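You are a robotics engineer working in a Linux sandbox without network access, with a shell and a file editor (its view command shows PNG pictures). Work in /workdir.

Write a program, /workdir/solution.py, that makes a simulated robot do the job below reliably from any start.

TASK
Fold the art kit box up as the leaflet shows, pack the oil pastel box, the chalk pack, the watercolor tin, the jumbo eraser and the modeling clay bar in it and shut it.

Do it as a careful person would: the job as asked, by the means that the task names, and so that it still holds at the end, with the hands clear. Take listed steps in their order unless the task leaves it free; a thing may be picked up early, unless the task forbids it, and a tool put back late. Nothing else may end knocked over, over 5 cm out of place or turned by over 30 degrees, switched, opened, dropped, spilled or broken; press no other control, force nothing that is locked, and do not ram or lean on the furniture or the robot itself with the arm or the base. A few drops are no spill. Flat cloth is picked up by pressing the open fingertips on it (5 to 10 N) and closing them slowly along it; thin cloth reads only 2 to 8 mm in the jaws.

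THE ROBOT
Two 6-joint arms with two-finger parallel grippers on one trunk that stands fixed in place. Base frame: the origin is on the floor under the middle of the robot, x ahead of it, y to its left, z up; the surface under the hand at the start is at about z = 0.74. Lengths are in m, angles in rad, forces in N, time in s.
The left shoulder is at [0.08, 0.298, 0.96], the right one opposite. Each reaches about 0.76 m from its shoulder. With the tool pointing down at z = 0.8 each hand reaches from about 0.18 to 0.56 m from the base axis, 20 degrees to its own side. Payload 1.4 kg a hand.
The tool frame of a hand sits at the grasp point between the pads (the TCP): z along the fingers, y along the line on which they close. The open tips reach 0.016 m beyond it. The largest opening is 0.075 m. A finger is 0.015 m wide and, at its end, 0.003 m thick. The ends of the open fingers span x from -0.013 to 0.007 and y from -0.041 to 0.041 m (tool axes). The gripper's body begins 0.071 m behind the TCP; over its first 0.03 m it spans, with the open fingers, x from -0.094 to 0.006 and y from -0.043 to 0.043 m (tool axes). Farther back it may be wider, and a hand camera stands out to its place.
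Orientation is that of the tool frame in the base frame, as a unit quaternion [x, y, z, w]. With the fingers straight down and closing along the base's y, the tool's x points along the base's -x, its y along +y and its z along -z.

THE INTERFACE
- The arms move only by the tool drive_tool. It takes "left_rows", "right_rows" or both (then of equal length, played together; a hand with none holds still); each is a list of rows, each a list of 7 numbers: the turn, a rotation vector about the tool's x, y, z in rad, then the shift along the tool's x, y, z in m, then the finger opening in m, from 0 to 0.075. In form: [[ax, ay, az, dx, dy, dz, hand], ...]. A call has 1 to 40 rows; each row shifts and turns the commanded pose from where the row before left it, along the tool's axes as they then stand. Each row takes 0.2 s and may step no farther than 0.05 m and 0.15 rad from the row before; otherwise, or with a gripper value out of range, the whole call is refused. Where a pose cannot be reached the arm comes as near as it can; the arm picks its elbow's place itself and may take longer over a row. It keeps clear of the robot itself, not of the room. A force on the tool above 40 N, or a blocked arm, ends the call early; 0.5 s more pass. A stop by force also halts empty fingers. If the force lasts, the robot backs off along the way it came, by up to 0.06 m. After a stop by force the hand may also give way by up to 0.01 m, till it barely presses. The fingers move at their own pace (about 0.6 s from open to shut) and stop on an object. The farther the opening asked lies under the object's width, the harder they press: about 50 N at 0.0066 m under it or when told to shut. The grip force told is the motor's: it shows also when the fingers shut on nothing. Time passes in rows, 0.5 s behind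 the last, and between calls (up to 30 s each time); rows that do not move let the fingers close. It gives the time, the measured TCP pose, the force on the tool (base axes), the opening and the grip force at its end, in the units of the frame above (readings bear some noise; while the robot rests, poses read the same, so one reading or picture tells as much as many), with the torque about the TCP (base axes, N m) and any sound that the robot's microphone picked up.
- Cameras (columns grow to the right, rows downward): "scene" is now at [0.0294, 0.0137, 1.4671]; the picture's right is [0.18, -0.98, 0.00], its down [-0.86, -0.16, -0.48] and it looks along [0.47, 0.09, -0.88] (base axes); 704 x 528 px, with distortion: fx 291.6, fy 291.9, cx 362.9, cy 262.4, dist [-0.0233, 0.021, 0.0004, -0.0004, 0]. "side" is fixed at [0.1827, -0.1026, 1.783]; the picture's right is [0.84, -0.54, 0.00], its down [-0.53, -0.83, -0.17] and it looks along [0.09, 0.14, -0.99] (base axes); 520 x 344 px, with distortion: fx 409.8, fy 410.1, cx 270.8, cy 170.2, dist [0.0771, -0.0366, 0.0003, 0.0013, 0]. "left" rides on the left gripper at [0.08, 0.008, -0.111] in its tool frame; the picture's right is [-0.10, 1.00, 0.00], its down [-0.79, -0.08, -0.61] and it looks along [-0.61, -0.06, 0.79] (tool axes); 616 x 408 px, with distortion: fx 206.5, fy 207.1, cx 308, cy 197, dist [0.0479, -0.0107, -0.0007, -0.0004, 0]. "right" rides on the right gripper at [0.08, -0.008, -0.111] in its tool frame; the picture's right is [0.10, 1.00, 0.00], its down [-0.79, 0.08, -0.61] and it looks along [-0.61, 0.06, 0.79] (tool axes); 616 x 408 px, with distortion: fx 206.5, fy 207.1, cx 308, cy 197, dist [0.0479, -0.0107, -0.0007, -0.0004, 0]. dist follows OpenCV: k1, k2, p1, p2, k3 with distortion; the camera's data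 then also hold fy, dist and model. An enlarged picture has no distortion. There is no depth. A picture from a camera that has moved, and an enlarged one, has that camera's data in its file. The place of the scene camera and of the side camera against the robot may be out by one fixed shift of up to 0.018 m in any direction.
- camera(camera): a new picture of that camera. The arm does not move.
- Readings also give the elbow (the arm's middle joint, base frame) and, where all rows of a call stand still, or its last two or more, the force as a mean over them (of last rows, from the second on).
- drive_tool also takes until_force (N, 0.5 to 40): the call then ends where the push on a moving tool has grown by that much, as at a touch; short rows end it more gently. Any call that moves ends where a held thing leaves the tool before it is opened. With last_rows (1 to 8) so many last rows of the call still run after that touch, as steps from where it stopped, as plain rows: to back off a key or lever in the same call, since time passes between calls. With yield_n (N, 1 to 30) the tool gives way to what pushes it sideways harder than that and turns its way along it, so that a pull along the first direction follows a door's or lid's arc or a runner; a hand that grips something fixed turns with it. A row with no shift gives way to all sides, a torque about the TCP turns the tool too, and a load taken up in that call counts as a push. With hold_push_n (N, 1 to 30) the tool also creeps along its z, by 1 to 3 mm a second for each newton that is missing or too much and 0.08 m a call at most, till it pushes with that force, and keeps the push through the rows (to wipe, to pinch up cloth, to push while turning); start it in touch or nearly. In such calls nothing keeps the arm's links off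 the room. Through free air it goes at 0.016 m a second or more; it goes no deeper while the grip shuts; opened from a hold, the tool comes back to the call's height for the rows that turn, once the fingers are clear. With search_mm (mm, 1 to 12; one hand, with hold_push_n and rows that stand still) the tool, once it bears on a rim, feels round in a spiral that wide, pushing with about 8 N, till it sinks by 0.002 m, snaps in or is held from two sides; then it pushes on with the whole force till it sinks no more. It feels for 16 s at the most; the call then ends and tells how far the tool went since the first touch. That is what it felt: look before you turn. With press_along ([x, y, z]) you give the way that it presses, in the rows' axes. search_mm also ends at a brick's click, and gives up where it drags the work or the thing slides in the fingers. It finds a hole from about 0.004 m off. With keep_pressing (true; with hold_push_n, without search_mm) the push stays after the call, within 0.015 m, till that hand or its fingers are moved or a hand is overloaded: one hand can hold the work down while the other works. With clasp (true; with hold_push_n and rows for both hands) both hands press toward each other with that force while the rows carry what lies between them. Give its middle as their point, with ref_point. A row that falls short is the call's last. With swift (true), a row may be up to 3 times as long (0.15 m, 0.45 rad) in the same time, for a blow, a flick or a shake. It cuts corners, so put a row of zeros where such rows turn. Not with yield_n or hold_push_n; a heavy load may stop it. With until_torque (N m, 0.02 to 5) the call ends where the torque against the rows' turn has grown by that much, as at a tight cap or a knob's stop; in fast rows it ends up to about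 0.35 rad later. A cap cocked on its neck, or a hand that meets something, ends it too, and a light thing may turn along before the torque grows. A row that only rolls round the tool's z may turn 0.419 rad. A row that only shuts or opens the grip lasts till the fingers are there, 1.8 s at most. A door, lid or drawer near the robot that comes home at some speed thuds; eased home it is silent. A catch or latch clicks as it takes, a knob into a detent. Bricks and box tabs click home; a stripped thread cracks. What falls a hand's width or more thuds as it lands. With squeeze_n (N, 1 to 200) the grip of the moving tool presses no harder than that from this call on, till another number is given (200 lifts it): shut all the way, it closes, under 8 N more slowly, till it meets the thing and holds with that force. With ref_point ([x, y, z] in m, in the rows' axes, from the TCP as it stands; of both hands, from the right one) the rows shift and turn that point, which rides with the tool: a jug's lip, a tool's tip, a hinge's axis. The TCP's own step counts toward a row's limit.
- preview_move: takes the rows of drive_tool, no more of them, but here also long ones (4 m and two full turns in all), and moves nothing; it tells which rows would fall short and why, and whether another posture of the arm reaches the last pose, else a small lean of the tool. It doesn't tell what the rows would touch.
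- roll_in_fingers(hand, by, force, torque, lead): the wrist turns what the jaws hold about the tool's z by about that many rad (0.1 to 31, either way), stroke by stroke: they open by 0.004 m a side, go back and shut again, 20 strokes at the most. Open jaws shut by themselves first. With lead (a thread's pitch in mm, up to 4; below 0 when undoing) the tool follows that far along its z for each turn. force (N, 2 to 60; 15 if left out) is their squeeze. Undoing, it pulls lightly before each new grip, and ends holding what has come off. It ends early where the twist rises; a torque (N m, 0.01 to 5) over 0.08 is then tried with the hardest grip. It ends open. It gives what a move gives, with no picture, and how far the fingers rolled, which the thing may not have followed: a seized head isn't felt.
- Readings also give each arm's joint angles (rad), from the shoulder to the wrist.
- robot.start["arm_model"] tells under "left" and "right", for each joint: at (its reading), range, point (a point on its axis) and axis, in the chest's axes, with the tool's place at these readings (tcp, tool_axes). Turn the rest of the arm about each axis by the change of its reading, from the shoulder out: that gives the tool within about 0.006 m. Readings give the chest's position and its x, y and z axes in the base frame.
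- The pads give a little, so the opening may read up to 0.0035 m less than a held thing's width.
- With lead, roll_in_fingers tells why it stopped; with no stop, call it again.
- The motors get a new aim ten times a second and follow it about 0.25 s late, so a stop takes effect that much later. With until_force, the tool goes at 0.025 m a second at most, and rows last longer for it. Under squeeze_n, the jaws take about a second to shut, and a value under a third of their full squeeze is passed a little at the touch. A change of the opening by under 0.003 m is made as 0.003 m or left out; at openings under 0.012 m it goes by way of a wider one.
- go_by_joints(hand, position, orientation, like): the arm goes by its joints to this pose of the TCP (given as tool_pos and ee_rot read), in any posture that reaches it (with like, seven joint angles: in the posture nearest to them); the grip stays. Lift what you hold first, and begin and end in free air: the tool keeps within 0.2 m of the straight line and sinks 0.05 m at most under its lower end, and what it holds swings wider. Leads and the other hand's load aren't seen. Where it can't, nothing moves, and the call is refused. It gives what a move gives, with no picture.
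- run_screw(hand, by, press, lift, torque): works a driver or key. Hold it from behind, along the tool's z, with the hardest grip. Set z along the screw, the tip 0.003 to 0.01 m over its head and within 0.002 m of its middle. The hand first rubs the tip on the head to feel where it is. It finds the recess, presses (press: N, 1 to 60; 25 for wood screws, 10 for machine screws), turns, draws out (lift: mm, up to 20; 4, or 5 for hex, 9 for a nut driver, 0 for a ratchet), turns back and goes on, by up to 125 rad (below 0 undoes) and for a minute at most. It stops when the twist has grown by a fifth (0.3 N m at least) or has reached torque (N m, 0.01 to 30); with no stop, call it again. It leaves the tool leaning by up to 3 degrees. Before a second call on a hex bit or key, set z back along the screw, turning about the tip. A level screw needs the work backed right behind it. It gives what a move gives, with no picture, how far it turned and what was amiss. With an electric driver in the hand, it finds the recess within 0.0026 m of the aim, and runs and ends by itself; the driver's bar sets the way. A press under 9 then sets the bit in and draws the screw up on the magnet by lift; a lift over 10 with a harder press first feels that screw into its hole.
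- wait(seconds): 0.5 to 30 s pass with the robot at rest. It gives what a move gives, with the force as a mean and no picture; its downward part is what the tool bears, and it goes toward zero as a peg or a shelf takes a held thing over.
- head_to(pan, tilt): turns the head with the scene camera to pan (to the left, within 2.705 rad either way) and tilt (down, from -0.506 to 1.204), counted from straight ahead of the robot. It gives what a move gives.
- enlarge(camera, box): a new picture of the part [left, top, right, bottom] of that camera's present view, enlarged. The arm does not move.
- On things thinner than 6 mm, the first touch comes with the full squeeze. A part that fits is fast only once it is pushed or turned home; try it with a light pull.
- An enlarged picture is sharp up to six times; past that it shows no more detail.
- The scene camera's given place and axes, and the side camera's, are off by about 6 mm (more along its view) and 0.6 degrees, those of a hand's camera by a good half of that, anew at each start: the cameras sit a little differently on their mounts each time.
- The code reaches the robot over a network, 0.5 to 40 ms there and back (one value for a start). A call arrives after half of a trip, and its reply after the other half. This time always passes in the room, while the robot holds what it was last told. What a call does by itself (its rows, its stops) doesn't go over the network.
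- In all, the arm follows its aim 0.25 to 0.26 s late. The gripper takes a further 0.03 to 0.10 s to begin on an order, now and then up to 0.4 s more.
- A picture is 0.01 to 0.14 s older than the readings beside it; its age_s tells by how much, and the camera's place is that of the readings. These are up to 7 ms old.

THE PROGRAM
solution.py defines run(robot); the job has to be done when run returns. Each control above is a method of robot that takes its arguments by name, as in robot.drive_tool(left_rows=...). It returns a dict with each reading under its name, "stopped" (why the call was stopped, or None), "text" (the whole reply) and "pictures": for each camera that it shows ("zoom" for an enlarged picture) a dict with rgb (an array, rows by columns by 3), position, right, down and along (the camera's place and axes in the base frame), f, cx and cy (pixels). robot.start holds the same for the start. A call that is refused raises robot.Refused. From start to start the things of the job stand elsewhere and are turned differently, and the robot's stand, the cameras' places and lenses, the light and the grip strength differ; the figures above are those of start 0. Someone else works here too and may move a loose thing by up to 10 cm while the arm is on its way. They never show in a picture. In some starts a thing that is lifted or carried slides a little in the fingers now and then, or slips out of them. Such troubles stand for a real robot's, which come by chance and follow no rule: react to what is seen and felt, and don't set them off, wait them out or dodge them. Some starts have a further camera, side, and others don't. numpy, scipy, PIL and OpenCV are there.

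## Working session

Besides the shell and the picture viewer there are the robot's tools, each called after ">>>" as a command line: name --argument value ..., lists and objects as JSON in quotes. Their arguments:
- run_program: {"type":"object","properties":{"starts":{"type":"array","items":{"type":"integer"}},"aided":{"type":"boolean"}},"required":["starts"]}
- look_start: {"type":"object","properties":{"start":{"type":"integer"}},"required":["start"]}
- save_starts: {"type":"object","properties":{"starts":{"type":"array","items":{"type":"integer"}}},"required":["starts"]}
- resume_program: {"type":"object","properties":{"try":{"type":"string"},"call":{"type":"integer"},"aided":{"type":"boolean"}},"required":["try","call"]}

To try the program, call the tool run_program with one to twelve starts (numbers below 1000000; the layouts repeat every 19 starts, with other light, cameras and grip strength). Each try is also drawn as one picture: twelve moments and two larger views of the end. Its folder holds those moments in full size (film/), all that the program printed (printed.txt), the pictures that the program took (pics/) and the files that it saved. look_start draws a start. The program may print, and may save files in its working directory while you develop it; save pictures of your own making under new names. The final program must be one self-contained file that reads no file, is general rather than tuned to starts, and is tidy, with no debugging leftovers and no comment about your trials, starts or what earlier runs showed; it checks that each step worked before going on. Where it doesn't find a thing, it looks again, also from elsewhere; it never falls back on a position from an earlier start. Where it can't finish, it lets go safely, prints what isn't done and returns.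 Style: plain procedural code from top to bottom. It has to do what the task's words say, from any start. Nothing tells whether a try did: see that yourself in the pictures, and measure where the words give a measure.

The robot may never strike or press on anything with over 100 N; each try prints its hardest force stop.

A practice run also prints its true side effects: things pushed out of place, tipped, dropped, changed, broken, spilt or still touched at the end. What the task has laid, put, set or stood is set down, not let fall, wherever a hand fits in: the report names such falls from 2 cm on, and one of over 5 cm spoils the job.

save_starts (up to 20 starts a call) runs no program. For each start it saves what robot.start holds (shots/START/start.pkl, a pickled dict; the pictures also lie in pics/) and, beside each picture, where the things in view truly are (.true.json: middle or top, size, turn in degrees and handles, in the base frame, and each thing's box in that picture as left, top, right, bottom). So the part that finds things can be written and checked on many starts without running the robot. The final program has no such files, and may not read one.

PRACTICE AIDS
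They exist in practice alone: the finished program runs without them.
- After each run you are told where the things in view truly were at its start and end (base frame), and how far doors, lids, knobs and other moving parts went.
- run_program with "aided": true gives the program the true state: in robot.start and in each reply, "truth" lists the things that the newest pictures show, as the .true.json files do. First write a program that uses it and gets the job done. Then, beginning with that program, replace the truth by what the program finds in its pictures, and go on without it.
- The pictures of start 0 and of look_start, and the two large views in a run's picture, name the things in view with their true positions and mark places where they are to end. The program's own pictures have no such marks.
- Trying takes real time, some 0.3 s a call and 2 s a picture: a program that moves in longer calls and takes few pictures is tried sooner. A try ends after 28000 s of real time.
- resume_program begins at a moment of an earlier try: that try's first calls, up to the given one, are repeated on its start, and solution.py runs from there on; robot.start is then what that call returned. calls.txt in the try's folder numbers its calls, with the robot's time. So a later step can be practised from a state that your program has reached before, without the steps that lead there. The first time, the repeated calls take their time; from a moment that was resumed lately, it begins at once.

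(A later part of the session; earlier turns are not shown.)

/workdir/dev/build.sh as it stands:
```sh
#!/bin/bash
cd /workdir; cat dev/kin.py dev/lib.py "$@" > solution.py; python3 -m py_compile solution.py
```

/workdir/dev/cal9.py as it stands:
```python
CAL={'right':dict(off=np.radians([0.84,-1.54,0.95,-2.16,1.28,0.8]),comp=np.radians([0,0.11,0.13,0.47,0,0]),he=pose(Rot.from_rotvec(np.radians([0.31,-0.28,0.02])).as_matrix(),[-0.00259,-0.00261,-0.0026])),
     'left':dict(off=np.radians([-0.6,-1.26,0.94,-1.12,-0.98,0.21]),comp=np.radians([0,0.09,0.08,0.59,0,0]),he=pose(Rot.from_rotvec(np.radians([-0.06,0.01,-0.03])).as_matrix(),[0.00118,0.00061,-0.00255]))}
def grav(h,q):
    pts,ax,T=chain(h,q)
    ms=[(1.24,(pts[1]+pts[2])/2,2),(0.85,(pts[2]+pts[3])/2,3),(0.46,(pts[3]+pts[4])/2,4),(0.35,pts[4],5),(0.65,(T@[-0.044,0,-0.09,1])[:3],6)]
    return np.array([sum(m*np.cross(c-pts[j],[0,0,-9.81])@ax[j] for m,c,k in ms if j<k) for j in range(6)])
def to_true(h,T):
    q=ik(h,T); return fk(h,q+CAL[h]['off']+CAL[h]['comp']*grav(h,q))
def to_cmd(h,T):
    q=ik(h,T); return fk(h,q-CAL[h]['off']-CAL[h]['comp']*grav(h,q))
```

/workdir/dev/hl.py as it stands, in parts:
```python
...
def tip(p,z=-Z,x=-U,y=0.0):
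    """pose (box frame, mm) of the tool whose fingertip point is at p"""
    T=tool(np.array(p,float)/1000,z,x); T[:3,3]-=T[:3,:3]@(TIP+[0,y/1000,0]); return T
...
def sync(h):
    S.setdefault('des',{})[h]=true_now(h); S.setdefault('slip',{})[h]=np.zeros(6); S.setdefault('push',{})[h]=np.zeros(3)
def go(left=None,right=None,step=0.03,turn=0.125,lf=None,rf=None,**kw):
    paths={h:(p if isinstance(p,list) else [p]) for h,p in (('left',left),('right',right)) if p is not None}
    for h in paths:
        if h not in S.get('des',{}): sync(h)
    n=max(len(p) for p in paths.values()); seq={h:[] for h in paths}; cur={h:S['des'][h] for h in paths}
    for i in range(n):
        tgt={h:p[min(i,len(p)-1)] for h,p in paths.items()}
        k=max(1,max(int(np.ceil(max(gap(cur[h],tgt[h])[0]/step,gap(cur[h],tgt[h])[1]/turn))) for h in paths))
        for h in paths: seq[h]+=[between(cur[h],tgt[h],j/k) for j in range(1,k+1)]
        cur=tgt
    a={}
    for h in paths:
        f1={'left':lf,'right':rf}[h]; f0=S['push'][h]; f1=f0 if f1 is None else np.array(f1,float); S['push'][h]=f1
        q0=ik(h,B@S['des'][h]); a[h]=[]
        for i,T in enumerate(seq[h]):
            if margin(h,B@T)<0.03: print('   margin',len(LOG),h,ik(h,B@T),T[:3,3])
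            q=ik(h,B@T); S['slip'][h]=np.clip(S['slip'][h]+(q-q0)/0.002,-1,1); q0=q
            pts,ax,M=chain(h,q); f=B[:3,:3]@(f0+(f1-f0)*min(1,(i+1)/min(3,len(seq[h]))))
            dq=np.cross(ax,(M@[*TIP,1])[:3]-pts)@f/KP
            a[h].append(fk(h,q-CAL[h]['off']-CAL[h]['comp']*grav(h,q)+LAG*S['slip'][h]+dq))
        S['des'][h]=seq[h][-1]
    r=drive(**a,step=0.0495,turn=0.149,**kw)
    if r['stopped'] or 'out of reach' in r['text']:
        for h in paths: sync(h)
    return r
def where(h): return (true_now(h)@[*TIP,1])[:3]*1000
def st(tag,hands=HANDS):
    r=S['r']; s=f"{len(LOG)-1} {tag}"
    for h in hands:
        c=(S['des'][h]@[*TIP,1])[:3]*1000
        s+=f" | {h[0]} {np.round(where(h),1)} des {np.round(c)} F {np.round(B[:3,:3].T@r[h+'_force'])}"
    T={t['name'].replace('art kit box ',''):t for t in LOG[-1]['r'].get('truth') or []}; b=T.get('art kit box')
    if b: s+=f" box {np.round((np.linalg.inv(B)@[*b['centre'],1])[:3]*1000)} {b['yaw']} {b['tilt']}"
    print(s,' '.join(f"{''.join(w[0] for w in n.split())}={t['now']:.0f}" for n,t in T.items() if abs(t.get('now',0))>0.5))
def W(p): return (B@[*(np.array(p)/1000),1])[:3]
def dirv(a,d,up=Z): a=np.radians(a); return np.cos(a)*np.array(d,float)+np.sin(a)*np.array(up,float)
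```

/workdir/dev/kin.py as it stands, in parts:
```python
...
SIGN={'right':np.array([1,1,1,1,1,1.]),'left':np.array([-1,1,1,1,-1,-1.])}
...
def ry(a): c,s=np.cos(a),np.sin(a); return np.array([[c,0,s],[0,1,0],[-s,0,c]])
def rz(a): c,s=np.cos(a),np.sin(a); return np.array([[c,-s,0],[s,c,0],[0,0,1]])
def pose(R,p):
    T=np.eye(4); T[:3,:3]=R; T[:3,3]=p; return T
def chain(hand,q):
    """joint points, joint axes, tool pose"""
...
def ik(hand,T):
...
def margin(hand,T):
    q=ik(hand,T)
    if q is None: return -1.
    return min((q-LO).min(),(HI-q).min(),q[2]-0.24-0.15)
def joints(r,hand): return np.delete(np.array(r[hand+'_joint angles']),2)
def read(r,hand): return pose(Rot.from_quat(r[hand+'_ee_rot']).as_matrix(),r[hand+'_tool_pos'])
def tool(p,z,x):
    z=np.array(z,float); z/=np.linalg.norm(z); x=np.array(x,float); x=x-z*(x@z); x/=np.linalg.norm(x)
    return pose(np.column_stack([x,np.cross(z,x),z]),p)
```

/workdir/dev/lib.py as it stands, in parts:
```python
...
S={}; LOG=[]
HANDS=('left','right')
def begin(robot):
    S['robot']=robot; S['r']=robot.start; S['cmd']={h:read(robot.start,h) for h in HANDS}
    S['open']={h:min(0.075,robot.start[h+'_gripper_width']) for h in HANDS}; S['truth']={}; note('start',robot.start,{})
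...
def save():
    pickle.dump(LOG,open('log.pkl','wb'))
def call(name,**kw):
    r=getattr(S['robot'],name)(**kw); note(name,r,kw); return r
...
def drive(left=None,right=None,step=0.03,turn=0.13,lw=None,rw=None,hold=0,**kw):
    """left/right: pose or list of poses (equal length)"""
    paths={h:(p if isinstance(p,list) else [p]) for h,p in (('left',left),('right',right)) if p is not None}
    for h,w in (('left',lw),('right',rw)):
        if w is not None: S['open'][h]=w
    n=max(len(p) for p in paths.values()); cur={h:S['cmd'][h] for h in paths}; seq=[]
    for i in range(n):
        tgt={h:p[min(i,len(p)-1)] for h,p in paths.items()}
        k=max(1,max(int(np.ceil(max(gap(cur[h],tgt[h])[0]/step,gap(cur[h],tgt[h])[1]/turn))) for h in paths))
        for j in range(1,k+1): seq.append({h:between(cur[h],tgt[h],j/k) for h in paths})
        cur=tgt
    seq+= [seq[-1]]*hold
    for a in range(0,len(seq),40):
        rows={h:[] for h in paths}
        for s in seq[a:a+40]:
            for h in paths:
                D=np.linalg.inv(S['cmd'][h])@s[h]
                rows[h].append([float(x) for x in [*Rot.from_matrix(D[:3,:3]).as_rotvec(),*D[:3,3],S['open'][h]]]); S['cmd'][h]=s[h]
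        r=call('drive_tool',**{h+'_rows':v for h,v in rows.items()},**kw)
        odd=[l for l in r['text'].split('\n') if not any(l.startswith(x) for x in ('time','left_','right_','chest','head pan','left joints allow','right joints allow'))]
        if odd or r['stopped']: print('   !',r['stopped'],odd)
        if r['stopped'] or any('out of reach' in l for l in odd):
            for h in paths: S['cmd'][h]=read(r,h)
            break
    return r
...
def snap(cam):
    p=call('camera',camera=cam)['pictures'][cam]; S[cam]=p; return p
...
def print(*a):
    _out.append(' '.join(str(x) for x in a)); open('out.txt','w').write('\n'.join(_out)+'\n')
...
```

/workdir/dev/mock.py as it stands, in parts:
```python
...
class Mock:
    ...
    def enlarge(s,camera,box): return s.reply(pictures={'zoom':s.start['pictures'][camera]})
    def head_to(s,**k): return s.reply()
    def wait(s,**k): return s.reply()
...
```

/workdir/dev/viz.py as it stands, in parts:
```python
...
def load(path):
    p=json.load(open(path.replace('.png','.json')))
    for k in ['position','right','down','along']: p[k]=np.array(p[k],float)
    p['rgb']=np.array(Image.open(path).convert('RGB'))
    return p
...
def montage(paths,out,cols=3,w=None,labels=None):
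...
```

```bash
cd /workdir; cat > dev/e5.py <<'E'
def run(robot):
    begin(robot)
    call('head_to',pan=-0.2,tilt=1.15)
    L=lambda z: tip([30,-30,z],z=dirv(45,[0.2,-1,0],-Z),x=V)
    R=lambda p: tip(p,z=dirv(87,V,-Z),x=-V)
    go(L(150),R([-150,-120,120]),lw=0,rw=0); snap('side'); snap('right')
    go(L(20),R([-171,-40,30]));
    go(L(5),R([-171,-40,5]),step=0.015); st('down')
    go(L(3),R([-171,-40,0.5]),lf=[0,0,-15],step=0.002); st('down')
    for k in range(4):
        go(right=R([-168,-40,-0.5]),rf=[7,0,-1]); st('push',['right']); snap('right')
        go(right=R([-166,-40,12]),rf=[7,0,0]); st('lift',['right']); snap('right')
        go(right=R([-175,-40,12]),rf=[0,0,0]); st('released',['right'])
        go(right=R([-172,-40,4]));go(right=R([-171,-40,0.5]),step=0.002); st('down',['right'])
    go(L(30),R([-171,-40,80]),lf=[0,0,0])
    L=lambda z: tip([135,30,z],z=dirv(40,[0.6,-0.8,0],-Z),x=V)
    R=lambda p: tip(p,z=[0.1,0.27,-1],x=-U)
    go(L(30),[R([-100,-160,100]),R([152,-156,40])]); snap('right')
    go(L(5),R([152,-156,5]),step=0.015); st('down')
    go(L(3),R([152,-156,0.5]),lf=[0,0,-15],step=0.002); st('down')
    for k in range(3):
        go(right=R([152,-152,-0.5]),rf=[0,6,-1]); st('push',['right']); snap('right')
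        go(right=R([152,-150,15]),rf=[0,6,0]); st('lift',['right']); snap('right')
        go(right=R([152,-162,15]),rf=[0,0,0]); st('released',['right'])
        go(right=R([152,-157,4]));go(right=R([152,-156,0.5]),step=0.002); st('down',['right'])
    save()
E
dev/build.sh dev/cal9.py dev/hl.py dev/e5.py; python3 dev/mock.py 9
```

```text
mock ok 61 calls 42 s
```

>>> run_program --starts '[9]' --aided true

```text
start 9: the program ran to its end; ended at 45 s after 61 calls; force stops 1, the hardest at 40 N; side effects: art box left side is still touched; picture: runs/014_start9/film.png
truly, at the start (base frame, m): art kit box middle [0.394, -0.123, 0.741], turned 172.0 degrees; oil pastel box middle [0.494, 0.243, 0.754], turned -76.0 degrees; art kit box inside top [0.394, -0.125, 0.743], turned 172.0 degrees; chalk pack middle [0.416, 0.239, 0.755], turned -80.0 degrees; watercolor tin middle [0.347, 0.213, 0.753], turned -76.0 degrees; jumbo eraser middle [0.281, 0.212, 0.754], turned -80.0 degrees; modeling clay bar middle [0.227, 0.188, 0.755], turned -76.0 degrees; art kit box right side middle [0.257, -0.105, 0.741], turned to 0.0 degrees (shut 90.0, open 0.0); art kit box right front ear middle [0.273, 0.012, 0.741], turned to -0.0 degrees (shut 90.0, open 0.0); art kit box front wall middle [0.41, -0.006, 0.741], turned to -0.0 degrees (shut 90.0, open 0.0); art kit box wall top middle [0.414, 0.024, 0.741], turned to -0.0 degrees (shut 90.0, open 0.0); supplies mat middle [0.366, 0.223, 0.742], turned -78.0 degrees; art kit box right back ear middle [0.242, -0.221, 0.741], turned to 0.0 degrees (shut 90.0, open 0.0); art kit box inner wall middle [0.418, 0.053, 0.741], turned to -0.0 degrees (shut 90.0, open 0.0); art kit box back wall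 middle [0.378, -0.24, 0.741], turned to -0.0 degrees (shut 90.0, open 0.0); art kit box left front ear middle [0.546, -0.025, 0.741], turned to -0.0 degrees (shut 90.0, open 0.0)
truly, at the end (base frame, m): art kit box middle [0.415, -0.125, 0.741], turned 171.0 degrees; oil pastel box middle [0.494, 0.243, 0.754], turned -76.0 degrees; art kit box inside top [0.415, -0.126, 0.743], turned 171.0 degrees; chalk pack middle [0.416, 0.239, 0.755], turned -80.0 degrees; watercolor tin middle [0.347, 0.213, 0.753], turned -76.0 degrees; jumbo eraser middle [0.281, 0.212, 0.754], turned -80.0 degrees; modeling clay bar middle [0.227, 0.188, 0.755], turned -76.0 degrees; art kit box left side middle [0.551, -0.146, 0.741], turned to -0.0 degrees (shut 90.0, open 0.0); art kit box left back ear middle [0.533, -0.262, 0.742], turned to 0.0 degrees (shut 90.0, open 0.0); art kit box left lid wing middle [0.504, -0.377, 0.742], turned to 0.0 degrees (shut 90.0, open 0.0); art kit box left front ear middle [0.57, -0.03, 0.742], turned to 0.5 degrees (shut 90.0, open 0.0); art kit box back wall middle [0.396, -0.242, 0.741], turned to 0.0 degrees (shut 90.0, open 0.0); art kit box front wall middle [0.434, -0.008, 0.742], turned to 0.0 degrees (shut 90.0, open 0.0); art kit box lid middle [0.379, -0.353, 0.741], turned to -0.0 degrees (shut 90.0, open 0.0); box leaflet middle [0.696, -0.131, 0.873], turned -93.0 degrees; art kit box wall top middle [0.438, 0.022, 0.742], turned to -0.0 degrees (shut 90.0, open 0.0)
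truly, parts that move: art kit box right side turns from 90 (shut) to 0 (open) degrees: 0 at the start, 0 to 0.7 on the way, -0 at the end; art kit box right front ear turns from 90 (shut) to 0 (open) degrees: -0 at the start, -0 to -0 on the way, 0 at the end; art kit box front wall turns from 90 (shut) to 0 (open) degrees: -0 at the start, -0 to -0 on the way, 0 at the end; art kit box wall top turns from 90 (shut) to 0 (open) degrees: -0 at the start, -0 to -0 on the way, -0 at the end; art kit box right back ear turns from 90 (shut) to 0 (open) degrees: 0 at the start, 0 to 0.1 on the way, 0.1 at the end; art kit box inner wall turns from 90 (shut) to 0 (open) degrees: -0 at the start, -0 to -0 on the way, -0 at the end; art kit box back wall turns from 90 (shut) to 0 (open) degrees: -0 at the start, -0 to -0 on the way, 0 at the end; art kit box left front ear turns from 90 (shut) to 0 (open) degrees: -0 at the start, -0 to 0.5 on the way, 0.5 at the end
```

```bash
cd /workdir; d=$(ls -dt runs/* | head -1); cut -c1-200 $d/out.txt; ls $d/pics | grep png | tr '\n' ' '
```

```text
   ! None ['left hand out of reach, approached as far as the arm can: row 11 (row 11: the arm would meet the other arm; short by 0.019 m and 0.087 rad)']
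6 down | l [ 31.8 -34.4   7. ] des [ 30. -30.   5.] F [-1.  1.  2.] | r [-171.6  -39.5    5.2] des [-171.  -40.    5.] F [ 0. -0.  2.] box [-0.  0.  2.] 172.0 0 
7 down | l [ 36.5 -37.7   0.8] des [ 30. -30.   3.] F [-3.  3. 15.] | r [-171.8  -38.7    0.4] des [-171.  -40.    0.] F [ 1. -0.  3.] box [-0.  0.  1.] 172.0 0 
   ! None ['right hand out of reach, approached as far as the arm can: row 1 (row 1: the arm would meet the other arm; short by 0.017 m and 0.052 rad)']
8 push | r [-164.6  -37.9    1.2] des [-165.  -38.    1.] F [-6. -4.  0.] box [1. 0. 1.] 172.0 0 
   ! None ['right hand out of reach, approached as far as the arm can: row 1 (row 1: the arm would meet the other arm; short by 0.042 m and 0.122 rad)']
10 lift | r [-164.6  -37.9    1.3] des [-165.  -38.    1.] F [-4. -3.  1.] box [1. 0. 1.] 172.0 0 
12 released | r [-165.5  -34.7   11.6] des [-175.  -40.   12.] F [ 0. -1. -2.] box [1. 0. 1.] 172.0 0 rs=1
14 down | r [-160.2  -33.1    3.2] des [-171.  -40.    1.] F [-3. -0.  6.] box [1. 0. 1.] 172.0 0 
   ! None ['right hand out of reach, approached as far as the arm can: row 1 (row 1: the arm would meet the other arm; short by 0.038 m and 0.14 rad)']
15 push | r [-160.1  -32.9    3.2] des [-160.  -33.    3.] F [-3. -1.  6.] box [1. 0. 1.] 172.0 0 
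   ! None ['right hand out of reach, approached as far as the arm can: row 1 (row 1: the arm would meet the other arm; short by 0.037 m and 0.105 rad)']
17 lift | r [-160.1  -33.     3.2] des [-160.  -33.    3.] F [-4.  1.  6.] box [1. 0. 1.] 172.0 0 
19 released | r [-170.1  -42.5    6.7] des [-175.  -40.   12.] F [ 3.  2. -3.] box [1. 0. 1.] 172.0 0 
   ! stopped in row 1 (right hand): the force on the tool passed its limit at 40 N (the readings are from after the stop); the commanded pose is now the measured one ['stops so far: 1, the hardest at 
   ! None ['stops so far: 1, the hardest at 40 N']
21 down | r [-170.3  -40.7    0.5] des [-171.  -40.    1.] F [ 1. -2.  3.] box [ 7. -0.  2.] 172.0 0 
   ! None ['stops so far: 1, the hardest at 40 N']
22 push | r [-149.5  -35.5    1.1] des [-168.  -40.   -0.] F [-3. -3.  1.] box [17.  0.  1.] 171.0 0 
   ! None ['right hand out of reach, approached as far as the arm can: row 1 (row 1: the arm would meet the other arm; short by 0.022 m and 0.017 rad)', 'stops so far: 1, the hardest at 40 N']
24 lift | r [-148.7  -34.9    1.3] des [-149.  -35.    1.] F [-4. -1.  1.] box [19.  2.  1.] 171.0 0 
   ! None ['stops so far: 1, the hardest at 40 N']
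26 released | r [-165.   -33.5   12.2] des [-175.  -40.   12.] F [ 3.  2. -2.] box [19.  2.  1.] 171.0 0 
   ! None ['stops so far: 1, the hardest at 40 N']
   ! None ['stops so far: 1, the hardest at 40 N']
28 down | r [-160.8  -36.2    0.3] des [-171.  -40.    1.] F [-3.  0.  3.] box [19.  2.  1.] 171.0 0 
   ! None ['right hand out of reach, approached as far as the arm can: row 1 (row 1: the arm would meet the other arm; short by 0.024 m and 0.07 rad)', 'stops so far: 1, the hardest at 40 N']
29 push | r [-147.8  -31.3    2. ] des [-148.  -31.    2.] F [-1.  0. -0.] box [20.  1.  1.] 171.0 0 
   ! None ['right hand out of reach, approached as far as the arm can: row 1 (row 1: the arm would meet the other arm; short by 0.02 m and 0.052 rad)', 'stops so far: 1, the hardest at 40 N']
31 lift | r [-147.3  -31.3    1.9] des [-147.  -31.    2.] F [-1. -2.  2.] box [21.  1.  1.] 171.0 0 
   ! None ['stops so far: 1, the hardest at 40 N']
33 released | r [-170.4  -38.5   11. ] des [-175.  -40.   12.] F [ 3.  2. -2.] box [21.  1.  1.] 171.0 0 
   ! None ['stops so far: 1, the hardest at 40 N']
   ! None ['stops so far: 1, the hardest at 40 N']
35 down | r [-169.3  -39.7    0.4] des [-171.  -40.    1.] F [-2. -0.  7.] box [21.  1.  1.] 171.0 0 
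   ! None ['stops so far: 1, the hardest at 40 N']
   ! None ['stops so far: 1, the hardest at 40 N']
   ! None ['stops so far: 1, the hardest at 40 N']
39 down | l [177.  -13.3 130.5] des [135.  30.   5.] F [-2.  1.  2.] | r [ 156.  -154.2    6.6] des [ 152. -156.    5.] F [1. 0. 2.] box [21.  1.  1.] 171.0 0 
   ! None ['stops so far: 1, the hardest at 40 N']
40 down | l [138.3   7.3   4.4] des [135.  30.   3.] F [0. 1. 2.] | r [ 155.  -154.4    1.5] des [ 152. -156.    0.] F [-2.  0.  2.] box [21.  1.  1.] 171.0 0 
   ! None ['stops so far: 1, the hardest at 40 N']
41 push | r [ 150.3 -119.7    3.6] des [ 152. -152.   -1.] F [4. 1. 0.] box [21.  1.  1.] 171.0 0 
   ! None ['stops so far: 1, the hardest at 40 N']
43 lift | r [ 147.2 -116.4   18. ] des [ 152. -150.   15.] F [-1. -1. -2.] box [21.  1.  1.] 171.0 0 
   ! None ['stops so far: 1, the hardest at 40 N']
45 released | r [ 155.5 -156.5   18.2] des [ 152. -162.   15.] F [ 6. -1. -3.] box [21.  1.  1.] 171.0 0 
   ! None ['stops so far: 1, the hardest at 40 N']
   ! None ['stops so far: 1, the hardest at 40 N']
47 down | r [ 154.9 -151.2    2. ] des [ 152. -156.    0.] F [-4. -1.  1.] box [21.  1.  1.] 171.0 0 
   ! None ['stops so far: 1, the hardest at 40 N']
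48 push | r [ 151.7 -117.4    5.1] des [ 152. -152.   -1.] F [-1. -1.  1.] box [21.  1.  1.] 171.0 0 
   ! None ['stops so far: 1, the hardest at 40 N']
50 lift | r [ 149.8 -116.1   18.3] des [ 152. -150.   15.] F [ 9. -1. -3.] box [21.  1.  1.] 171.0 0 
   ! None ['stops so far: 1, the hardest at 40 N']
52 released | r [ 156.2 -155.3   18.4] des [ 152. -162.   15.] F [10. -0. -2.] box [21.  1.  1.] 171.0 0 
   ! None ['stops so far: 1, the hardest at 40 N']
   ! None ['stops so far: 1, the hardest at 40 N']
54 down | r [ 156.5 -150.3    3. ] des [ 152. -156.    0.] F [1. 0. 1.] box [21.  1.  1.] 171.0 0 
   ! None ['stops so far: 1, the hardest at 40 N']
55 push | r [ 150.6 -118.2    4.4] des [ 152. -152.   -1.] F [ 4. -0.  1.] box [21.  1.  1.] 171.0 0 
   ! None ['stops so far: 1, the hardest at 40 N']
57 lift | r [ 147.7 -116.6   14.2] des [ 152. -150.   15.] F [-3. -1. -1.] box [21.  1.  1.] 171.0 0 
   ! None ['stops so far: 1, the hardest at 40 N']
59 released | r [ 156.7 -157.8   16.1] des [ 152. -162.   15.] F [ 2.  1. -2.] box [21.  1.  1.] 171.0 0 
   ! None ['stops so far: 1, the hardest at 40 N']
   ! None ['stops so far: 1, the hardest at 40 N']
61 down | r [ 154.4 -151.    -0.1] des [ 152. -156.    0.] F [-7.  0.  2.] box [21.  1.  1.] 171.0 0 
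000_left.png 000_right.png 000_scene.png 000_side.png 003_side.png 004_right.png 010_right.png 012_right.png 018_right.png 020_right.png 026_right.png 028_right.png 033_right.png 036_right.png 043_right.png 047_right.png 049_right.png 055_right.png 057_right.png 063_right.png 065_right.png 
```

```bash
cd /workdir; cat > dev/e6.py <<'E'
import re
def row(A,Bb,w):
    D=np.linalg.inv(A)@Bb
    return [float(x) for x in [*Rot.from_matrix(D[:3,:3]).as_rotvec(),*D[:3,3],w]]
def run(robot):
    begin(robot)
    drive(left=tool([0.36,0.25,0.9],[0,0,-1],[-1,0,0]),right=tool([0.36,-0.4,0.9],[0,0,-1],[-1,0,0]))
    rng=np.random.default_rng(1); out=[]
    n=0
    def rnd(side,p):
        z=np.array([rng.uniform(-0.2,0.9),side*rng.uniform(-0.3,1.5),-1]); a=rng.uniform(0,2*np.pi)
        return tool(p,z,[np.cos(a),np.sin(a),0])
    while n<420:
        pl=np.array([rng.uniform(0.3,0.5),rng.uniform(-0.2,0.1),rng.uniform(0.75,0.84)])
        TL=rnd(-1,pl)
        if margin('left',TL)<0.05: continue
        a=rng.uniform(-1.1,1.1); d=np.array([np.sin(a),-np.cos(a),0])
        T0=rnd(1,pl+0.27*d+[0,0,rng.uniform(-0.04,0.04)]+rng.normal(0,0.02,3)*[1,1,0])
        Ts=[pose(T0[:3,:3],T0[:3,3]-0.007*i*d) for i in range(39)]
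        if min(margin('right',T) for T in Ts[:35])<0.05 or T0[0,3]<0.27: continue
        w=rng.choice([0,0.075],2)
        rows=[row(A,Bb,w[1]) for A,Bb in zip([S['cmd']['right']]+Ts,Ts)]
        lrows=[row(S['cmd']['left'],TL,w[0])]+[[0,0,0,0,0,0,float(w[0])]]*38
        try: r=robot.preview_move(right_rows=rows,left_rows=lrows)
        except robot.Refused as e: print(e); n+=1; continue
        n+=1
        out.append((TL,Ts,w,r['text']))
    pickle.dump(out,open('prev.pkl','wb'))
E
dev/build.sh dev/e6.py; sed -i "s/'left joints allow','right joints allow'/'left joints allow','right joints allow','stops so far'/; s/if odd or r\['stopped'\]: print/odd=[l for l in odd if l]\n        if odd or r['stopped']: print/" dev/lib.py
```

```text
(no output)
```

>>> run_program --starts '[9]'

```text
start 9: the program ran to its end; ended at 10 s after 421 calls; force stops 0; side effects: none; picture: runs/015_start9/film.png
truly, at the start (base frame, m): art kit box middle [0.394, -0.123, 0.741], turned 172.0 degrees; oil pastel box middle [0.494, 0.243, 0.754], turned -76.0 degrees; art kit box inside top [0.394, -0.125, 0.743], turned 172.0 degrees; chalk pack middle [0.416, 0.239, 0.755], turned -80.0 degrees; watercolor tin middle [0.347, 0.213, 0.753], turned -76.0 degrees; jumbo eraser middle [0.281, 0.212, 0.754], turned -80.0 degrees; modeling clay bar middle [0.227, 0.188, 0.755], turned -76.0 degrees; art kit box right side middle [0.257, -0.105, 0.741], turned to 0.0 degrees (shut 90.0, open 0.0); art kit box right front ear middle [0.273, 0.012, 0.741], turned to -0.0 degrees (shut 90.0, open 0.0); art kit box front wall middle [0.41, -0.006, 0.741], turned to -0.0 degrees (shut 90.0, open 0.0); art kit box wall top middle [0.414, 0.024, 0.741], turned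 to -0.0 degrees (shut 90.0, open 0.0); supplies mat middle [0.366, 0.223, 0.742], turned -78.0 degrees; art kit box right back ear middle [0.242, -0.221, 0.741], turned to 0.0 degrees (shut 90.0, open 0.0); art kit box inner wall middle [0.418, 0.053, 0.741], turned to -0.0 degrees (shut 90.0, open 0.0); art kit box back wall middle [0.378, -0.24, 0.741], turned to -0.0 degrees (shut 90.0, open 0.0); art kit box left front ear middle [0.546, -0.025, 0.741], turned to -0.0 degrees (shut 90.0, open 0.0)
truly, at the end (base frame, m): art kit box middle [0.394, -0.123, 0.741], turned 172.0 degrees; oil pastel box middle [0.494, 0.243, 0.754], turned -76.0 degrees; art kit box inside top [0.394, -0.125, 0.743], turned 172.0 degrees; chalk pack middle [0.416, 0.239, 0.755], turned -80.0 degrees; watercolor tin middle [0.347, 0.213, 0.753], turned -76.0 degrees; jumbo eraser middle [0.281, 0.212, 0.754], turned -80.0 degrees; modeling clay bar middle [0.227, 0.188, 0.755], turned -76.0 degrees; supplies mat middle [0.366, 0.223, 0.742], turned -78.0 degrees; art kit box lid middle [0.363, -0.352, 0.741], turned to 0.0 degrees (shut 90.0, open 0.0); art kit box lid flap middle [0.349, -0.46, 0.741], turned to 0.0 degrees (shut 90.0, open 0.0); art kit box right lid wing middle [0.236, -0.339, 0.741], turned to 0.0 degrees (shut 90.0, open 0.0); art kit box left lid wing middle [0.49, -0.373, 0.741], turned to 0.0 degrees (shut 90.0, open 0.0); art kit box back wall middle [0.378, -0.24, 0.741], turned to -0.0 degrees (shut 90.0, open 0.0); art kit box inner wall middle [0.418, 0.053, 0.741], turned to -0.0 degrees (shut 90.0, open 0.0); art kit box right back ear middle [0.242, -0.221, 0.741], turned to 0.0 degrees (shut 90.0, open 0.0); art kit box left back ear middle [0.515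, -0.258, 0.741], turned to 0.0 degrees (shut 90.0, open 0.0)
truly, parts that move: art kit box right side turns from 90 (shut) to 0 (open) degrees: 0 at the start, 0 to 0 on the way, 0 at the end; art kit box right front ear turns from 90 (shut) to 0 (open) degrees: -0 at the start, -0 to -0 on the way, -0 at the end; art kit box front wall turns from 90 (shut) to 0 (open) degrees: -0 at the start, -0 to -0 on the way, -0 at the end; art kit box wall top turns from 90 (shut) to 0 (open) degrees: -0 at the start, -0 to -0 on the way, -0 at the end; art kit box right back ear turns from 90 (shut) to 0 (open) degrees: 0 at the start, 0 to 0 on the way, 0 at the end; art kit box inner wall turns from 90 (shut) to 0 (open) degrees: -0 at the start, -0 to -0 on the way, -0 at the end; art kit box back wall turns from 90 (shut) to 0 (open) degrees: -0 at the start, -0 to -0 on the way, -0 at the end; art kit box left front ear turns from 90 (shut) to 0 (open) degrees: -0 at the start, -0 to -0 on the way, -0 at the end
```

```bash
cd /workdir; python3 - <<'E'
import pickle,sys,re,collections
sys.path.insert(0,'dev')
D=pickle.load(open('runs/015_start9/prev.pkl','rb'))
print(len(D))
for d in D[:6]: print(re.sub(r'(\d+, )+','..',d[3])[:500]); print()
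print(collections.Counter(tuple(re.findall(r"row \d+: ([a-z' ]+)",d[3])) for d in D))
L=pickle.load(open('runs/011_start9/log.pkl','rb'))
for i in (10,11,12): print([(t['name'],t.get('now')) for t in L[i]['r']['truth']])
E
```

```text
420
right hand would fall short: row ..39 (row 24: the arm would meet the other arm; short by 0.006 m and 0.0 rad; another posture of the arm reaches the last pose)

every row is in reach

right hand would fall short: row ..39 (row 28: the arm would meet the other arm; short by 0.009 m and 0.0 rad; another posture of the arm reaches the last pose)

every row is in reach

every row is in reach

right hand would fall short: row ..39 (row 35: the arm would meet the other arm; short by 0.007 m and 0.0 rad; another posture of the arm reaches the last pose)

Counter({(): 229, ('the arm would meet the other arm',): 177, ("the arm would meet the robot's body",): 12, ("the arm can't take that pose from this posture",): 1, ('joint ',): 1})
[('art kit box', None), ('oil pastel box', None), ('art kit box inside', None), ('chalk pack', None), ('watercolor tin', None), ('jumbo eraser', None), ('modeling clay bar', None), ('art kit box lid flap', -0.0), ('art kit box front wall', 0.0), ('art kit box wall top', -0.0), ('art kit box inner wall', -0.0), ('art kit box lid', 3.2), ('art kit box right front ear', 0.0), ('art kit box left front ear', 0.0), ('art kit box right side', 0.0), ('art kit box left side', 0.0)]
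[('art kit box', None), ('oil pastel box', None), ('art kit box inside', None), ('chalk pack', None), ('watercolor tin', None), ('jumbo eraser', None), ('modeling clay bar', None), ('art kit box lid flap', -0.0), ('art kit box front wall', 0.0), ('art kit box wall top', -0.0), ('art kit box inner wall', -0.0), ('art kit box lid', 3.2), ('art kit box right front ear', 0.0), ('art kit box left front ear', 0.0), ('art kit box right side', 0.0), ('art kit box left side', 0.0)]
[('art kit box', None), ('oil pastel box', None), ('art kit box inside', None), ('chalk pack', None), ('watercolor tin', None), ('jumbo eraser', None), ('modeling clay bar', None), ('art kit box lid flap', -0.0), ('art kit box front wall', 0.0), ('art kit box wall top', -0.0), ('art kit box inner wall', -0.0), ('art kit box lid', 3.2), ('art kit box right front ear', 0.0), ('art kit box left front ear', 0.0), ('art kit box right side', 0.0), ('art kit box left side', 0.0)]
```

```bash
cd /workdir; cat > dev/guardfit.py <<'E'
import pickle,sys,re
sys.path.insert(0,'dev')
from kin import *
from scipy.optimize import least_squares
np.set_printoptions(precision=3,suppress=True,linewidth=200)
def frames(h,T,w):
    q=ik(h,T)
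    if q is None: return None
    pts,ax,_=chain(h,q); R1=rz(SIGN[h][0]*q[0]); R2=R1@ry(q[1]); R3=R2@ry(q[2]); R4=R3@ry(q[3])
    return np.array([T,pose(R4,pts[3]),pose(R3,pts[2])]),w
body=[];arm=[]
for T,w,t in pickle.load(open('runs/013_start9/prev.pkl','rb')):
    m=re.search(r"\(row (\d+): the arm would meet the robot's body; short by ([\d.]+) m",t)
    if not m or int(m[1])<2: continue
    T=T.copy(); T[0,3]-=0.006*(int(m[1])-1)-float(m[2]); body.append(frames('right',T,w))
for TL,Ts,w,t in pickle.load(open('runs/015_start9/prev.pkl','rb')):
    m=re.search(r"\(row (\d+): the arm would meet the other arm; short by ([\d.]+) m",t)
    if m and int(m[1])>1 and t.startswith('right'):
        i=int(m[1])-1; T=Ts[i].copy(); d=Ts[1][:3,3]-Ts[0][:3,3]; T[:3,3]-=d/0.007*float(m[2]); arm.append((frames('left',TL,w[0]),frames('right',T,w[1]),1))
    elif 'every row' in t:
        for i in (26,32,38):
            f=frames('right',Ts[i],w[1])
            if f: arm.append((frames('left',TL,w[0]),f,0))
# frame, x,y,z,r, mirror(0 none,1 mirrored,2 finger)
S0=[(0,0.002,0.001,0.010,0.006,2),(0,-0.008,0.003,-0.008,0.01,2),(0,-0.012,0.008,-0.035,0.018,2),(0,-0.04,0.008,-0.04,0.018,2),(0,-0.075,0.01,-0.055,0.02,2),(0,-0.01,0.015,-0.06,0.018,2),
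    (0,-0.075,0.035,-0.078,0.018,1),(0,-0.015,0.035,-0.078,0.018,1),(0,-0.045,0.035,-0.078,0.018,1),(0,-0.044,0,-0.1,0.034,0),(0,-0.044,0,-0.13,0.034,0),(0,-0.044,0,-0.166,0.036,0),
    (0,0.08,0.012,-0.12,0.022,1),(0,0.03,0,-0.11,0.015,0),
    (1,0,0,0,0.04,0),(1,0.04,0,0.074,0.035,0),(1,-0.04,0,0.074,0.035,0),(1,0,0,0.04,0.035,0),(2,-0.06,0,0.2,0.035,0),(2,-0.06,0,0.15,0.035,0),(2,-0.06,0,0.1,0.035,0)]
S0=np.array(S0,float); fr=S0[:,0].astype(int); mir=S0[:,5]
def spheres(F,w,P):
    """F (n,3,4,4)"""
    out=[];rad=[]
    for sgn in (1,-1):
        sel=np.ones(len(P),bool) if sgn==1 else mir>0
        c=np.broadcast_to(P[sel,:3],(len(F),sel.sum(),3)).copy()
        c[:,:,1]=sgn*(c[:,:,1]+(mir[sel]==2)*w[:,None]/2)
        G=F[:,fr[sel]]; out.append(np.einsum('nkij,nkj->nki',G[:,:,:3,:3],c)+G[:,:,:3,3]); rad.append(P[sel,3])
    return np.concatenate(out,1),np.concatenate(rad)
FB=np.array([b[0] for b in body]); WB=np.array([b[1] for b in body])
FL=np.array([a[0][0] for a in arm]); WL=np.array([a[0][1] for a in arm]); FR=np.array([a[1][0] for a in arm]); WR=np.array([a[1][1] for a in arm]); hit=np.array([a[2] for a in arm])
def smin(d,k): m=d.min(1); return m-k*np.log(np.exp(-(d-m[:,None])/k).sum(1)) if k else m
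def res(p,k):
    P=p[3:].reshape(-1,4).copy(); P[mir==0,1]=0
    c,r=spheres(FB,WB,P); dx=c[...,0]-p[0]; dz=c[...,2]-p[1]
    b=smin(np.where((dx>0)&(dz>0),np.hypot(dx,dz),np.maximum(dx,dz))-r,k)
    cl,r=spheres(FL,WL,P); cr,r=spheres(FR,WR,P)
    D=np.sqrt(np.maximum((cl**2).sum(2)[:,:,None]+(cr**2).sum(2)[:,None,:]-2*cl@cr.transpose(0,2,1),1e-9))-r[:,None]-r[None]
    a=smin(D.reshape(len(D),-1),k)-p[2]
    return b,np.where(hit==1,a,np.minimum(a,0))
p0=np.r_[0.16,0.89,0.015,S0[:,1:5].ravel()]; p=p0
for k in (0.002,0):
    s=least_squares(lambda p:np.r_[*res(p,k),0.15*(p-p0)*np.r_[0.1,0.1,0.1,np.ones(len(p)-3)]],p,loss='soft_l1',f_scale=0.003,max_nfev=25); p=s.x
b,a=res(p,0); print(p[:3]); print(np.c_[fr,p[3:].reshape(-1,4)*1000,mir].round(0))
print(np.percentile(b*1000,[0,5,25,50,75,95,100]),np.percentile(a[hit==1]*1000,[0,5,25,50,75,95,100]),np.sort(a[hit==0])[:10]*1000)
np.save('dev/guard.npy',np.r_[p[:3],np.c_[fr,p[3:].reshape(-1,4),mir].ravel()])
E
time python3 dev/guardfit.py
```

```text
[ 0.147  0.851 -0.04 ]
[[   0.   11.  -12.  -14.   24.    2.]
 [   0.    2.  -57.  -62.   24.    2.]
 [   0.    0.   18.  -57.   26.    2.]
 [   0.  -41.   13.  -29.   22.    2.]
 [   0. -110.   11.  -76.    8.    2.]
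 [   0.  -10.   15.  -60.   18.    2.]
 [   0.  -87.   56.  -60.   26.    1.]
 [   0.  -15.   37.  -78.   17.    1.]
 [   0.  -16.   49.  -12.   23.    1.]
 [   0.  -44.    0. -100. -323.    0.]
 [   0.  -43.   -0. -131.   32.    0.]
 [   0.  -43.   -0. -154.   54.    0.]
 [   0.   95.    0. -122.   25.    1.]
 [   0.   30.    0. -110.   15.    0.]
 [   1.    0.    0.   -0.   40.    0.]
 [   1.   -0.    0.   18.   72.    0.]
 [   1.  -62.    0.   74.   56.    0.]
 [   1.   -0.   -0.   40.   35.    0.]
 [   2.  -60.    0.  200.   35.    0.]
 [   2.  -60.    0.  150.   35.    0.]
 [   2.  -60.   -0.  100.   35.    0.]]
[-18.709  -5.535  -1.314  -0.171   1.56   12.861  37.049] [-10.544  -4.619  -1.553   0.206   2.3     8.111  21.142] [-5.461 -5.269 -4.307 -4.221 -3.693 -3.208 -2.595 -2.572 -1.761 -1.668]
real	1m8.989s
user	1m5.385s
sys	0m7.841s
```

```bash
cd /workdir; python3 - <<'E'
import sys; sys.path.insert(0,'dev')
from viz import *
from kin import *
np.set_printoptions(precision=3,suppress=True,linewidth=200)
L=pickle.load(open('runs/014_start9/log.pkl','rb'))
for i in (5,6,7,8,19,20,21,22,36,37,39,40):
    r=L[i]['r']; print(i,r['time'],joints(r,'left'),ik('left',L[i]['cmd']['left']),joints(r,'right'),r['left_force'],r['right_force'])
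fs=sorted(glob.glob('runs/014_start9/film/*.png'))
montage([fs[2],fs[6]],'/tmp/m.png',cols=2)
E
```

```text
5 6.1 [ 0.822  0.974  1.368  0.124  1.105 -0.822] [ 0.825  0.976  1.387  0.105  1.103 -0.821] [ 0.857  0.258  2.391  0.475  1.511 -0.576] [-5.2, 5.3, 1.0] [2.1, 2.1, 0.3]
6 7.0 [ 0.822  1.007  1.37   0.094  1.103 -0.824] [ 0.825  1.01   1.4    0.069  1.103 -0.821] [ 0.855  0.344  2.417  0.361  1.511 -0.581] [-0.8, 1.6, 1.5] [0.0, -0.1, 2.4]
7 8.2 [ 0.822  1.028  1.368  0.049  1.103 -0.833] [ 0.825  1.119  1.463  0.195  1.157 -0.81 ] [ 0.859  0.363  2.421  0.339  1.513 -0.581] [-2.7, 2.9, 14.9] [1.4, -0.4, 3.0]
8 9.2 [ 0.824  1.03   1.365  0.049  1.103 -0.834] [ 0.825  1.119  1.463  0.195  1.157 -0.81 ] [ 0.85   0.363  2.416  0.33   1.532 -0.585] [-2.2, 2.1, 14.3] [-6.4, -3.2, 0.3]
19 14.5 [ 0.824  1.031  1.365  0.047  1.103 -0.834] [ 0.825  1.119  1.463  0.195  1.157 -0.81 ] [ 0.855  0.342  2.414  0.375  1.529 -0.578] [-1.0, 1.7, 14.9] [3.5, 1.8, -2.7]
20 15.5 [ 0.822  1.026  1.365  0.01   1.091 -0.834] [ 0.825  1.119  1.463  0.195  1.157 -0.81 ] [ 0.853  0.367  2.416  0.339  1.532 -0.586] [1.0, -0.5, 0.7] [0.6, 0.2, -1.0]
21 16.6 [ 0.822  1.026  1.365  0.03   1.093 -0.834] [ 0.825  1.119  1.463  0.195  1.157 -0.81 ] [ 0.857  0.367  2.417  0.346  1.524 -0.581] [-0.2, 0.6, 0.3] [1.1, -1.9, 3.4]
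22 17.4 [ 0.822  1.026  1.365  0.03   1.093 -0.834] [ 0.825  1.119  1.463  0.195  1.157 -0.81 ] [ 0.838  0.375  2.4    0.307  1.574 -0.604] [-0.2, 0.3, 0.8] [-3.4, -2.4, 0.6]
36 25.9 [ 0.815  0.792  1.412 -0.075  1.047 -0.831] [ 0.825  0.927  1.383  0.146  1.103 -0.821] [ 0.859  0.117  2.307  0.689  1.527 -0.585] [3.5, -3.9, -1.2] [-1.2, -2.2, -1.9]
37 30.8 [ 0.707  0.881  1.401 -0.325  1.234 -1.068] [ 0.705  1.006  1.422 -0.127  1.321 -1.112] [-0.113  0.983  1.1    0.956  1.285  0.044] [-4.0, 2.0, 1.3] [-2.2, 0.5, 0.2]
39 31.9 [ 0.709  0.951  1.361 -0.37   1.236 -1.068] [ 0.705  1.067  1.405 -0.183  1.321 -1.112] [-0.115  1.031  1.154  0.845  1.285  0.04 ] [-2.0, 1.7, 2.5] [0.7, 0.4, 1.8]
40 33.3 [ 0.717  1.105  1.326 -0.168  1.246 -1.065] [ 0.705  1.185  1.475 -0.007  1.33  -1.079] [-0.115  1.044  1.154  0.84   1.283  0.04 ] [0.1, 0.6, 1.7] [-1.6, 0.4, 2.2]
```

View /tmp/m.png

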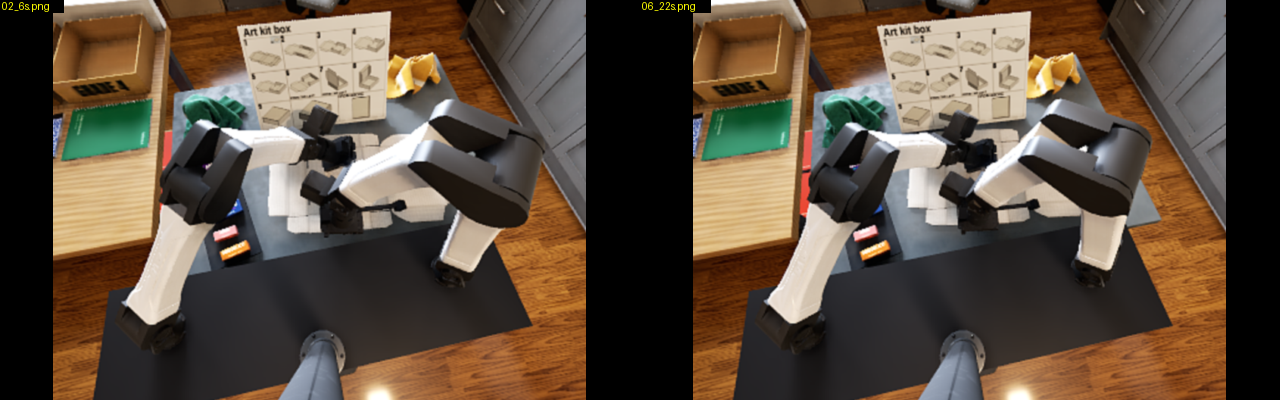

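```bash
cd /workdir; python3 - <<'E'
s=open('dev/lib.py').read()
s=s.replace("""        r=call('drive_tool',""","""        t=S['robot'].preview_move(**{h+'_rows':v for h,v in rows.items()})['text']
        if 'fall short' in t: print('PREVIEW',len(LOG),t[:300]); raise Abort()
        r=call('drive_tool',""")
s=s.replace("for h in paths: S['cmd'][h]=read(r,h)","for h in (HANDS if r['stopped'] and 'limit' in r['stopped'] else paths): S['cmd'][h]=read(r,h)")
s+='''
class Abort(Exception): pass
def run(robot):
    begin(robot)
    try: main()
    except Abort: pass
    save()
'''
open('dev/lib.py','w').write(s)
s=open('dev/mock.py').read()
s=s.replace("    def head_to(s","    def preview_move(s,**k): return {'text':''}\n    def head_to(s")
open('dev/mock.py','w').write(s)
s=open('dev/hl.py').read()
s=s.replace("        for h in paths: sync(h)\n    return r","        for h in (HANDS if r['stopped'] and 'limit' in r['stopped'] else paths): sync(h)\n    return r")
s=s.replace("={t['now']:.0f}","={t['now']:.1f}").replace(">0.5))",">0.25))")
open('dev/hl.py','w').write(s)
E
cat > dev/e5.py <<'E'
def main():
    call('head_to',pan=-0.2,tilt=1.15)
    L=lambda z: tip([140,110,z],z=dirv(55,[0.7,-0.7,0],-Z),x=V)
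    R=lambda p: tip(p,z=[0.1,0.3,-1],x=-U)
    go(L(150),R([100,-200,120]),lw=0,rw=0); snap('side'); snap('right')
    go(L(20),R([152,-156,30])); snap('right')
    go(L(5),R([152,-156,5]),step=0.015); st('down')
    go(L(3),R([152,-156,0]),lf=[0,0,-12],step=0.002); st('down')
    for k in range(3):
        go(right=R([152,-151,-0.5]),rf=[0,4,-1]); st('push',['right']); snap('right')
        go(right=R([152,-149,15]),rf=[0,4,0]); st('lift',['right']); snap('right')
        go(right=R([152,-162,15]),rf=[0,0,0]); st('released',['right'])
        go(right=R([152,-157,4]));go(right=R([152,-156,0]),step=0.002); st('down',['right'])
    go(L(30),R([152,-160,80]),lf=[0,0,0])
    L=lambda z: tip([0,70,z],z=dirv(50,[0.2,-1,0],-Z),x=V)
    R=lambda p: tip(p,z=dirv(75,V,-Z),x=-U)
    go(L(30),R([0,-368,40])); go(L(5),R([0,-367,5]),step=0.015)
    go(L(3),R([0,-367,0]),lf=[0,0,-10],step=0.002); st('down'); snap('side'); snap('scene')
    go(right=R([0,-363,0]),rf=[0,4,-1]); st('push',['right'])
    for a in (5,10,20,30,40):
        a=np.radians(a); go(right=R([0,-92-271*np.cos(a),271*np.sin(a)-2]),rf=[0,3*np.cos(a),-3*np.sin(a)+1]); st('lift',['right']); snap('right')
    snap('scene')
E
dev/build.sh dev/cal9.py dev/hl.py dev/e5.py; python3 dev/mock.py 9
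```

```text
mock ok 47 calls 29 s
```

>>> run_program --starts '[9]' --aided true

```text
start 9: the program ran to its end; ended at 32 s after 76 calls; force stops 0; side effects: art box is still touched; picture: runs/016_start9/film.png
truly, at the start (base frame, m): art kit box middle [0.394, -0.123, 0.741], turned 172.0 degrees; oil pastel box middle [0.494, 0.243, 0.754], turned -76.0 degrees; art kit box inside top [0.394, -0.125, 0.743], turned 172.0 degrees; chalk pack middle [0.416, 0.239, 0.755], turned -80.0 degrees; watercolor tin middle [0.347, 0.213, 0.753], turned -76.0 degrees; jumbo eraser middle [0.281, 0.212, 0.754], turned -80.0 degrees; modeling clay bar middle [0.227, 0.188, 0.755], turned -76.0 degrees; art kit box right side middle [0.257, -0.105, 0.741], turned to 0.0 degrees (shut 90.0, open 0.0); art kit box right front ear middle [0.273, 0.012, 0.741], turned to -0.0 degrees (shut 90.0, open 0.0); art kit box front wall middle [0.41, -0.006, 0.741], turned to -0.0 degrees (shut 90.0, open 0.0); art kit box wall top middle [0.414, 0.024, 0.741], turned to -0.0 degrees (shut 90.0, open 0.0); supplies mat middle [0.366, 0.223, 0.742], turned -78.0 degrees; art kit box right back ear middle [0.242, -0.221, 0.741], turned to 0.0 degrees (shut 90.0, open 0.0); art kit box inner wall middle [0.418, 0.053, 0.741], turned to -0.0 degrees (shut 90.0, open 0.0); art kit box back wall middle [0.378, -0.24, 0.741], turned to -0.0 degrees (shut 90.0, open 0.0); art kit box left front ear middle [0.546, -0.025, 0.741], turned to -0.0 degrees (shut 90.0, open 0.0)
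truly, at the end (base frame, m): art kit box middle [0.394, -0.122, 0.741], turned 173.0 degrees; oil pastel box middle [0.494, 0.243, 0.754], turned -76.0 degrees; art kit box inside top [0.394, -0.124, 0.743], turned 173.0 degrees; chalk pack middle [0.416, 0.239, 0.755], turned -80.0 degrees; watercolor tin middle [0.347, 0.213, 0.753], turned -76.0 degrees; jumbo eraser middle [0.281, 0.212, 0.754], turned -80.0 degrees; modeling clay bar middle [0.227, 0.188, 0.755], turned -76.0 degrees; art kit box front wall middle [0.409, -0.005, 0.741], turned to 0.0 degrees (shut 90.0, open 0.0); art kit box wall top middle [0.413, 0.025, 0.742], turned to -0.0 degrees (shut 90.0, open 0.0); art kit box inner wall middle [0.417, 0.054, 0.742], turned to -0.0 degrees (shut 90.0, open 0.0); art kit box right front ear middle [0.272, 0.012, 0.742], turned to 0.0 degrees (shut 90.0, open 0.0); art kit box left front ear middle [0.546, -0.024, 0.741], turned to 0.0 degrees (shut 90.0, open 0.0); art kit box right side middle [0.257, -0.104, 0.741], turned to 0.0 degrees (shut 90.0, open 0.0); art kit box left side middle [0.531, -0.14, 0.741], turned to 0.0 degrees (shut 90.0, open 0.0); art kit box lid flap middle [0.35, -0.459, 0.741], turned to -0.0 degrees (shut 90.0, open 0.0); art kit box lid middle [0.364, -0.352, 0.741], turned to -0.0 degrees (shut 90.0, open 0.0)
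truly, parts that move: art kit box right side turns from 90 (shut) to 0 (open) degrees: 0 at the start, 0 to 0 on the way, 0 at the end; art kit box right front ear turns from 90 (shut) to 0 (open) degrees: -0 at the start, -0 to -0 on the way, 0 at the end; art kit box front wall turns from 90 (shut) to 0 (open) degrees: -0 at the start, -0 to -0 on the way, 0 at the end; art kit box wall top turns from 90 (shut) to 0 (open) degrees: -0 at the start, -0 to -0 on the way, -0 at the end; art kit box right back ear turns from 90 (shut) to 0 (open) degrees: 0 at the start, 0 to 0 on the way, 0 at the end; art kit box inner wall turns from 90 (shut) to 0 (open) degrees: -0 at the start, -0 to -0 on the way, -0 at the end; art kit box back wall turns from 90 (shut) to 0 (open) degrees: -0 at the start, -0 to -0 on the way, -0 at the end; art kit box left front ear turns from 90 (shut) to 0 (open) degrees: -0 at the start, -0 to -0 on the way, 0 at the end
```

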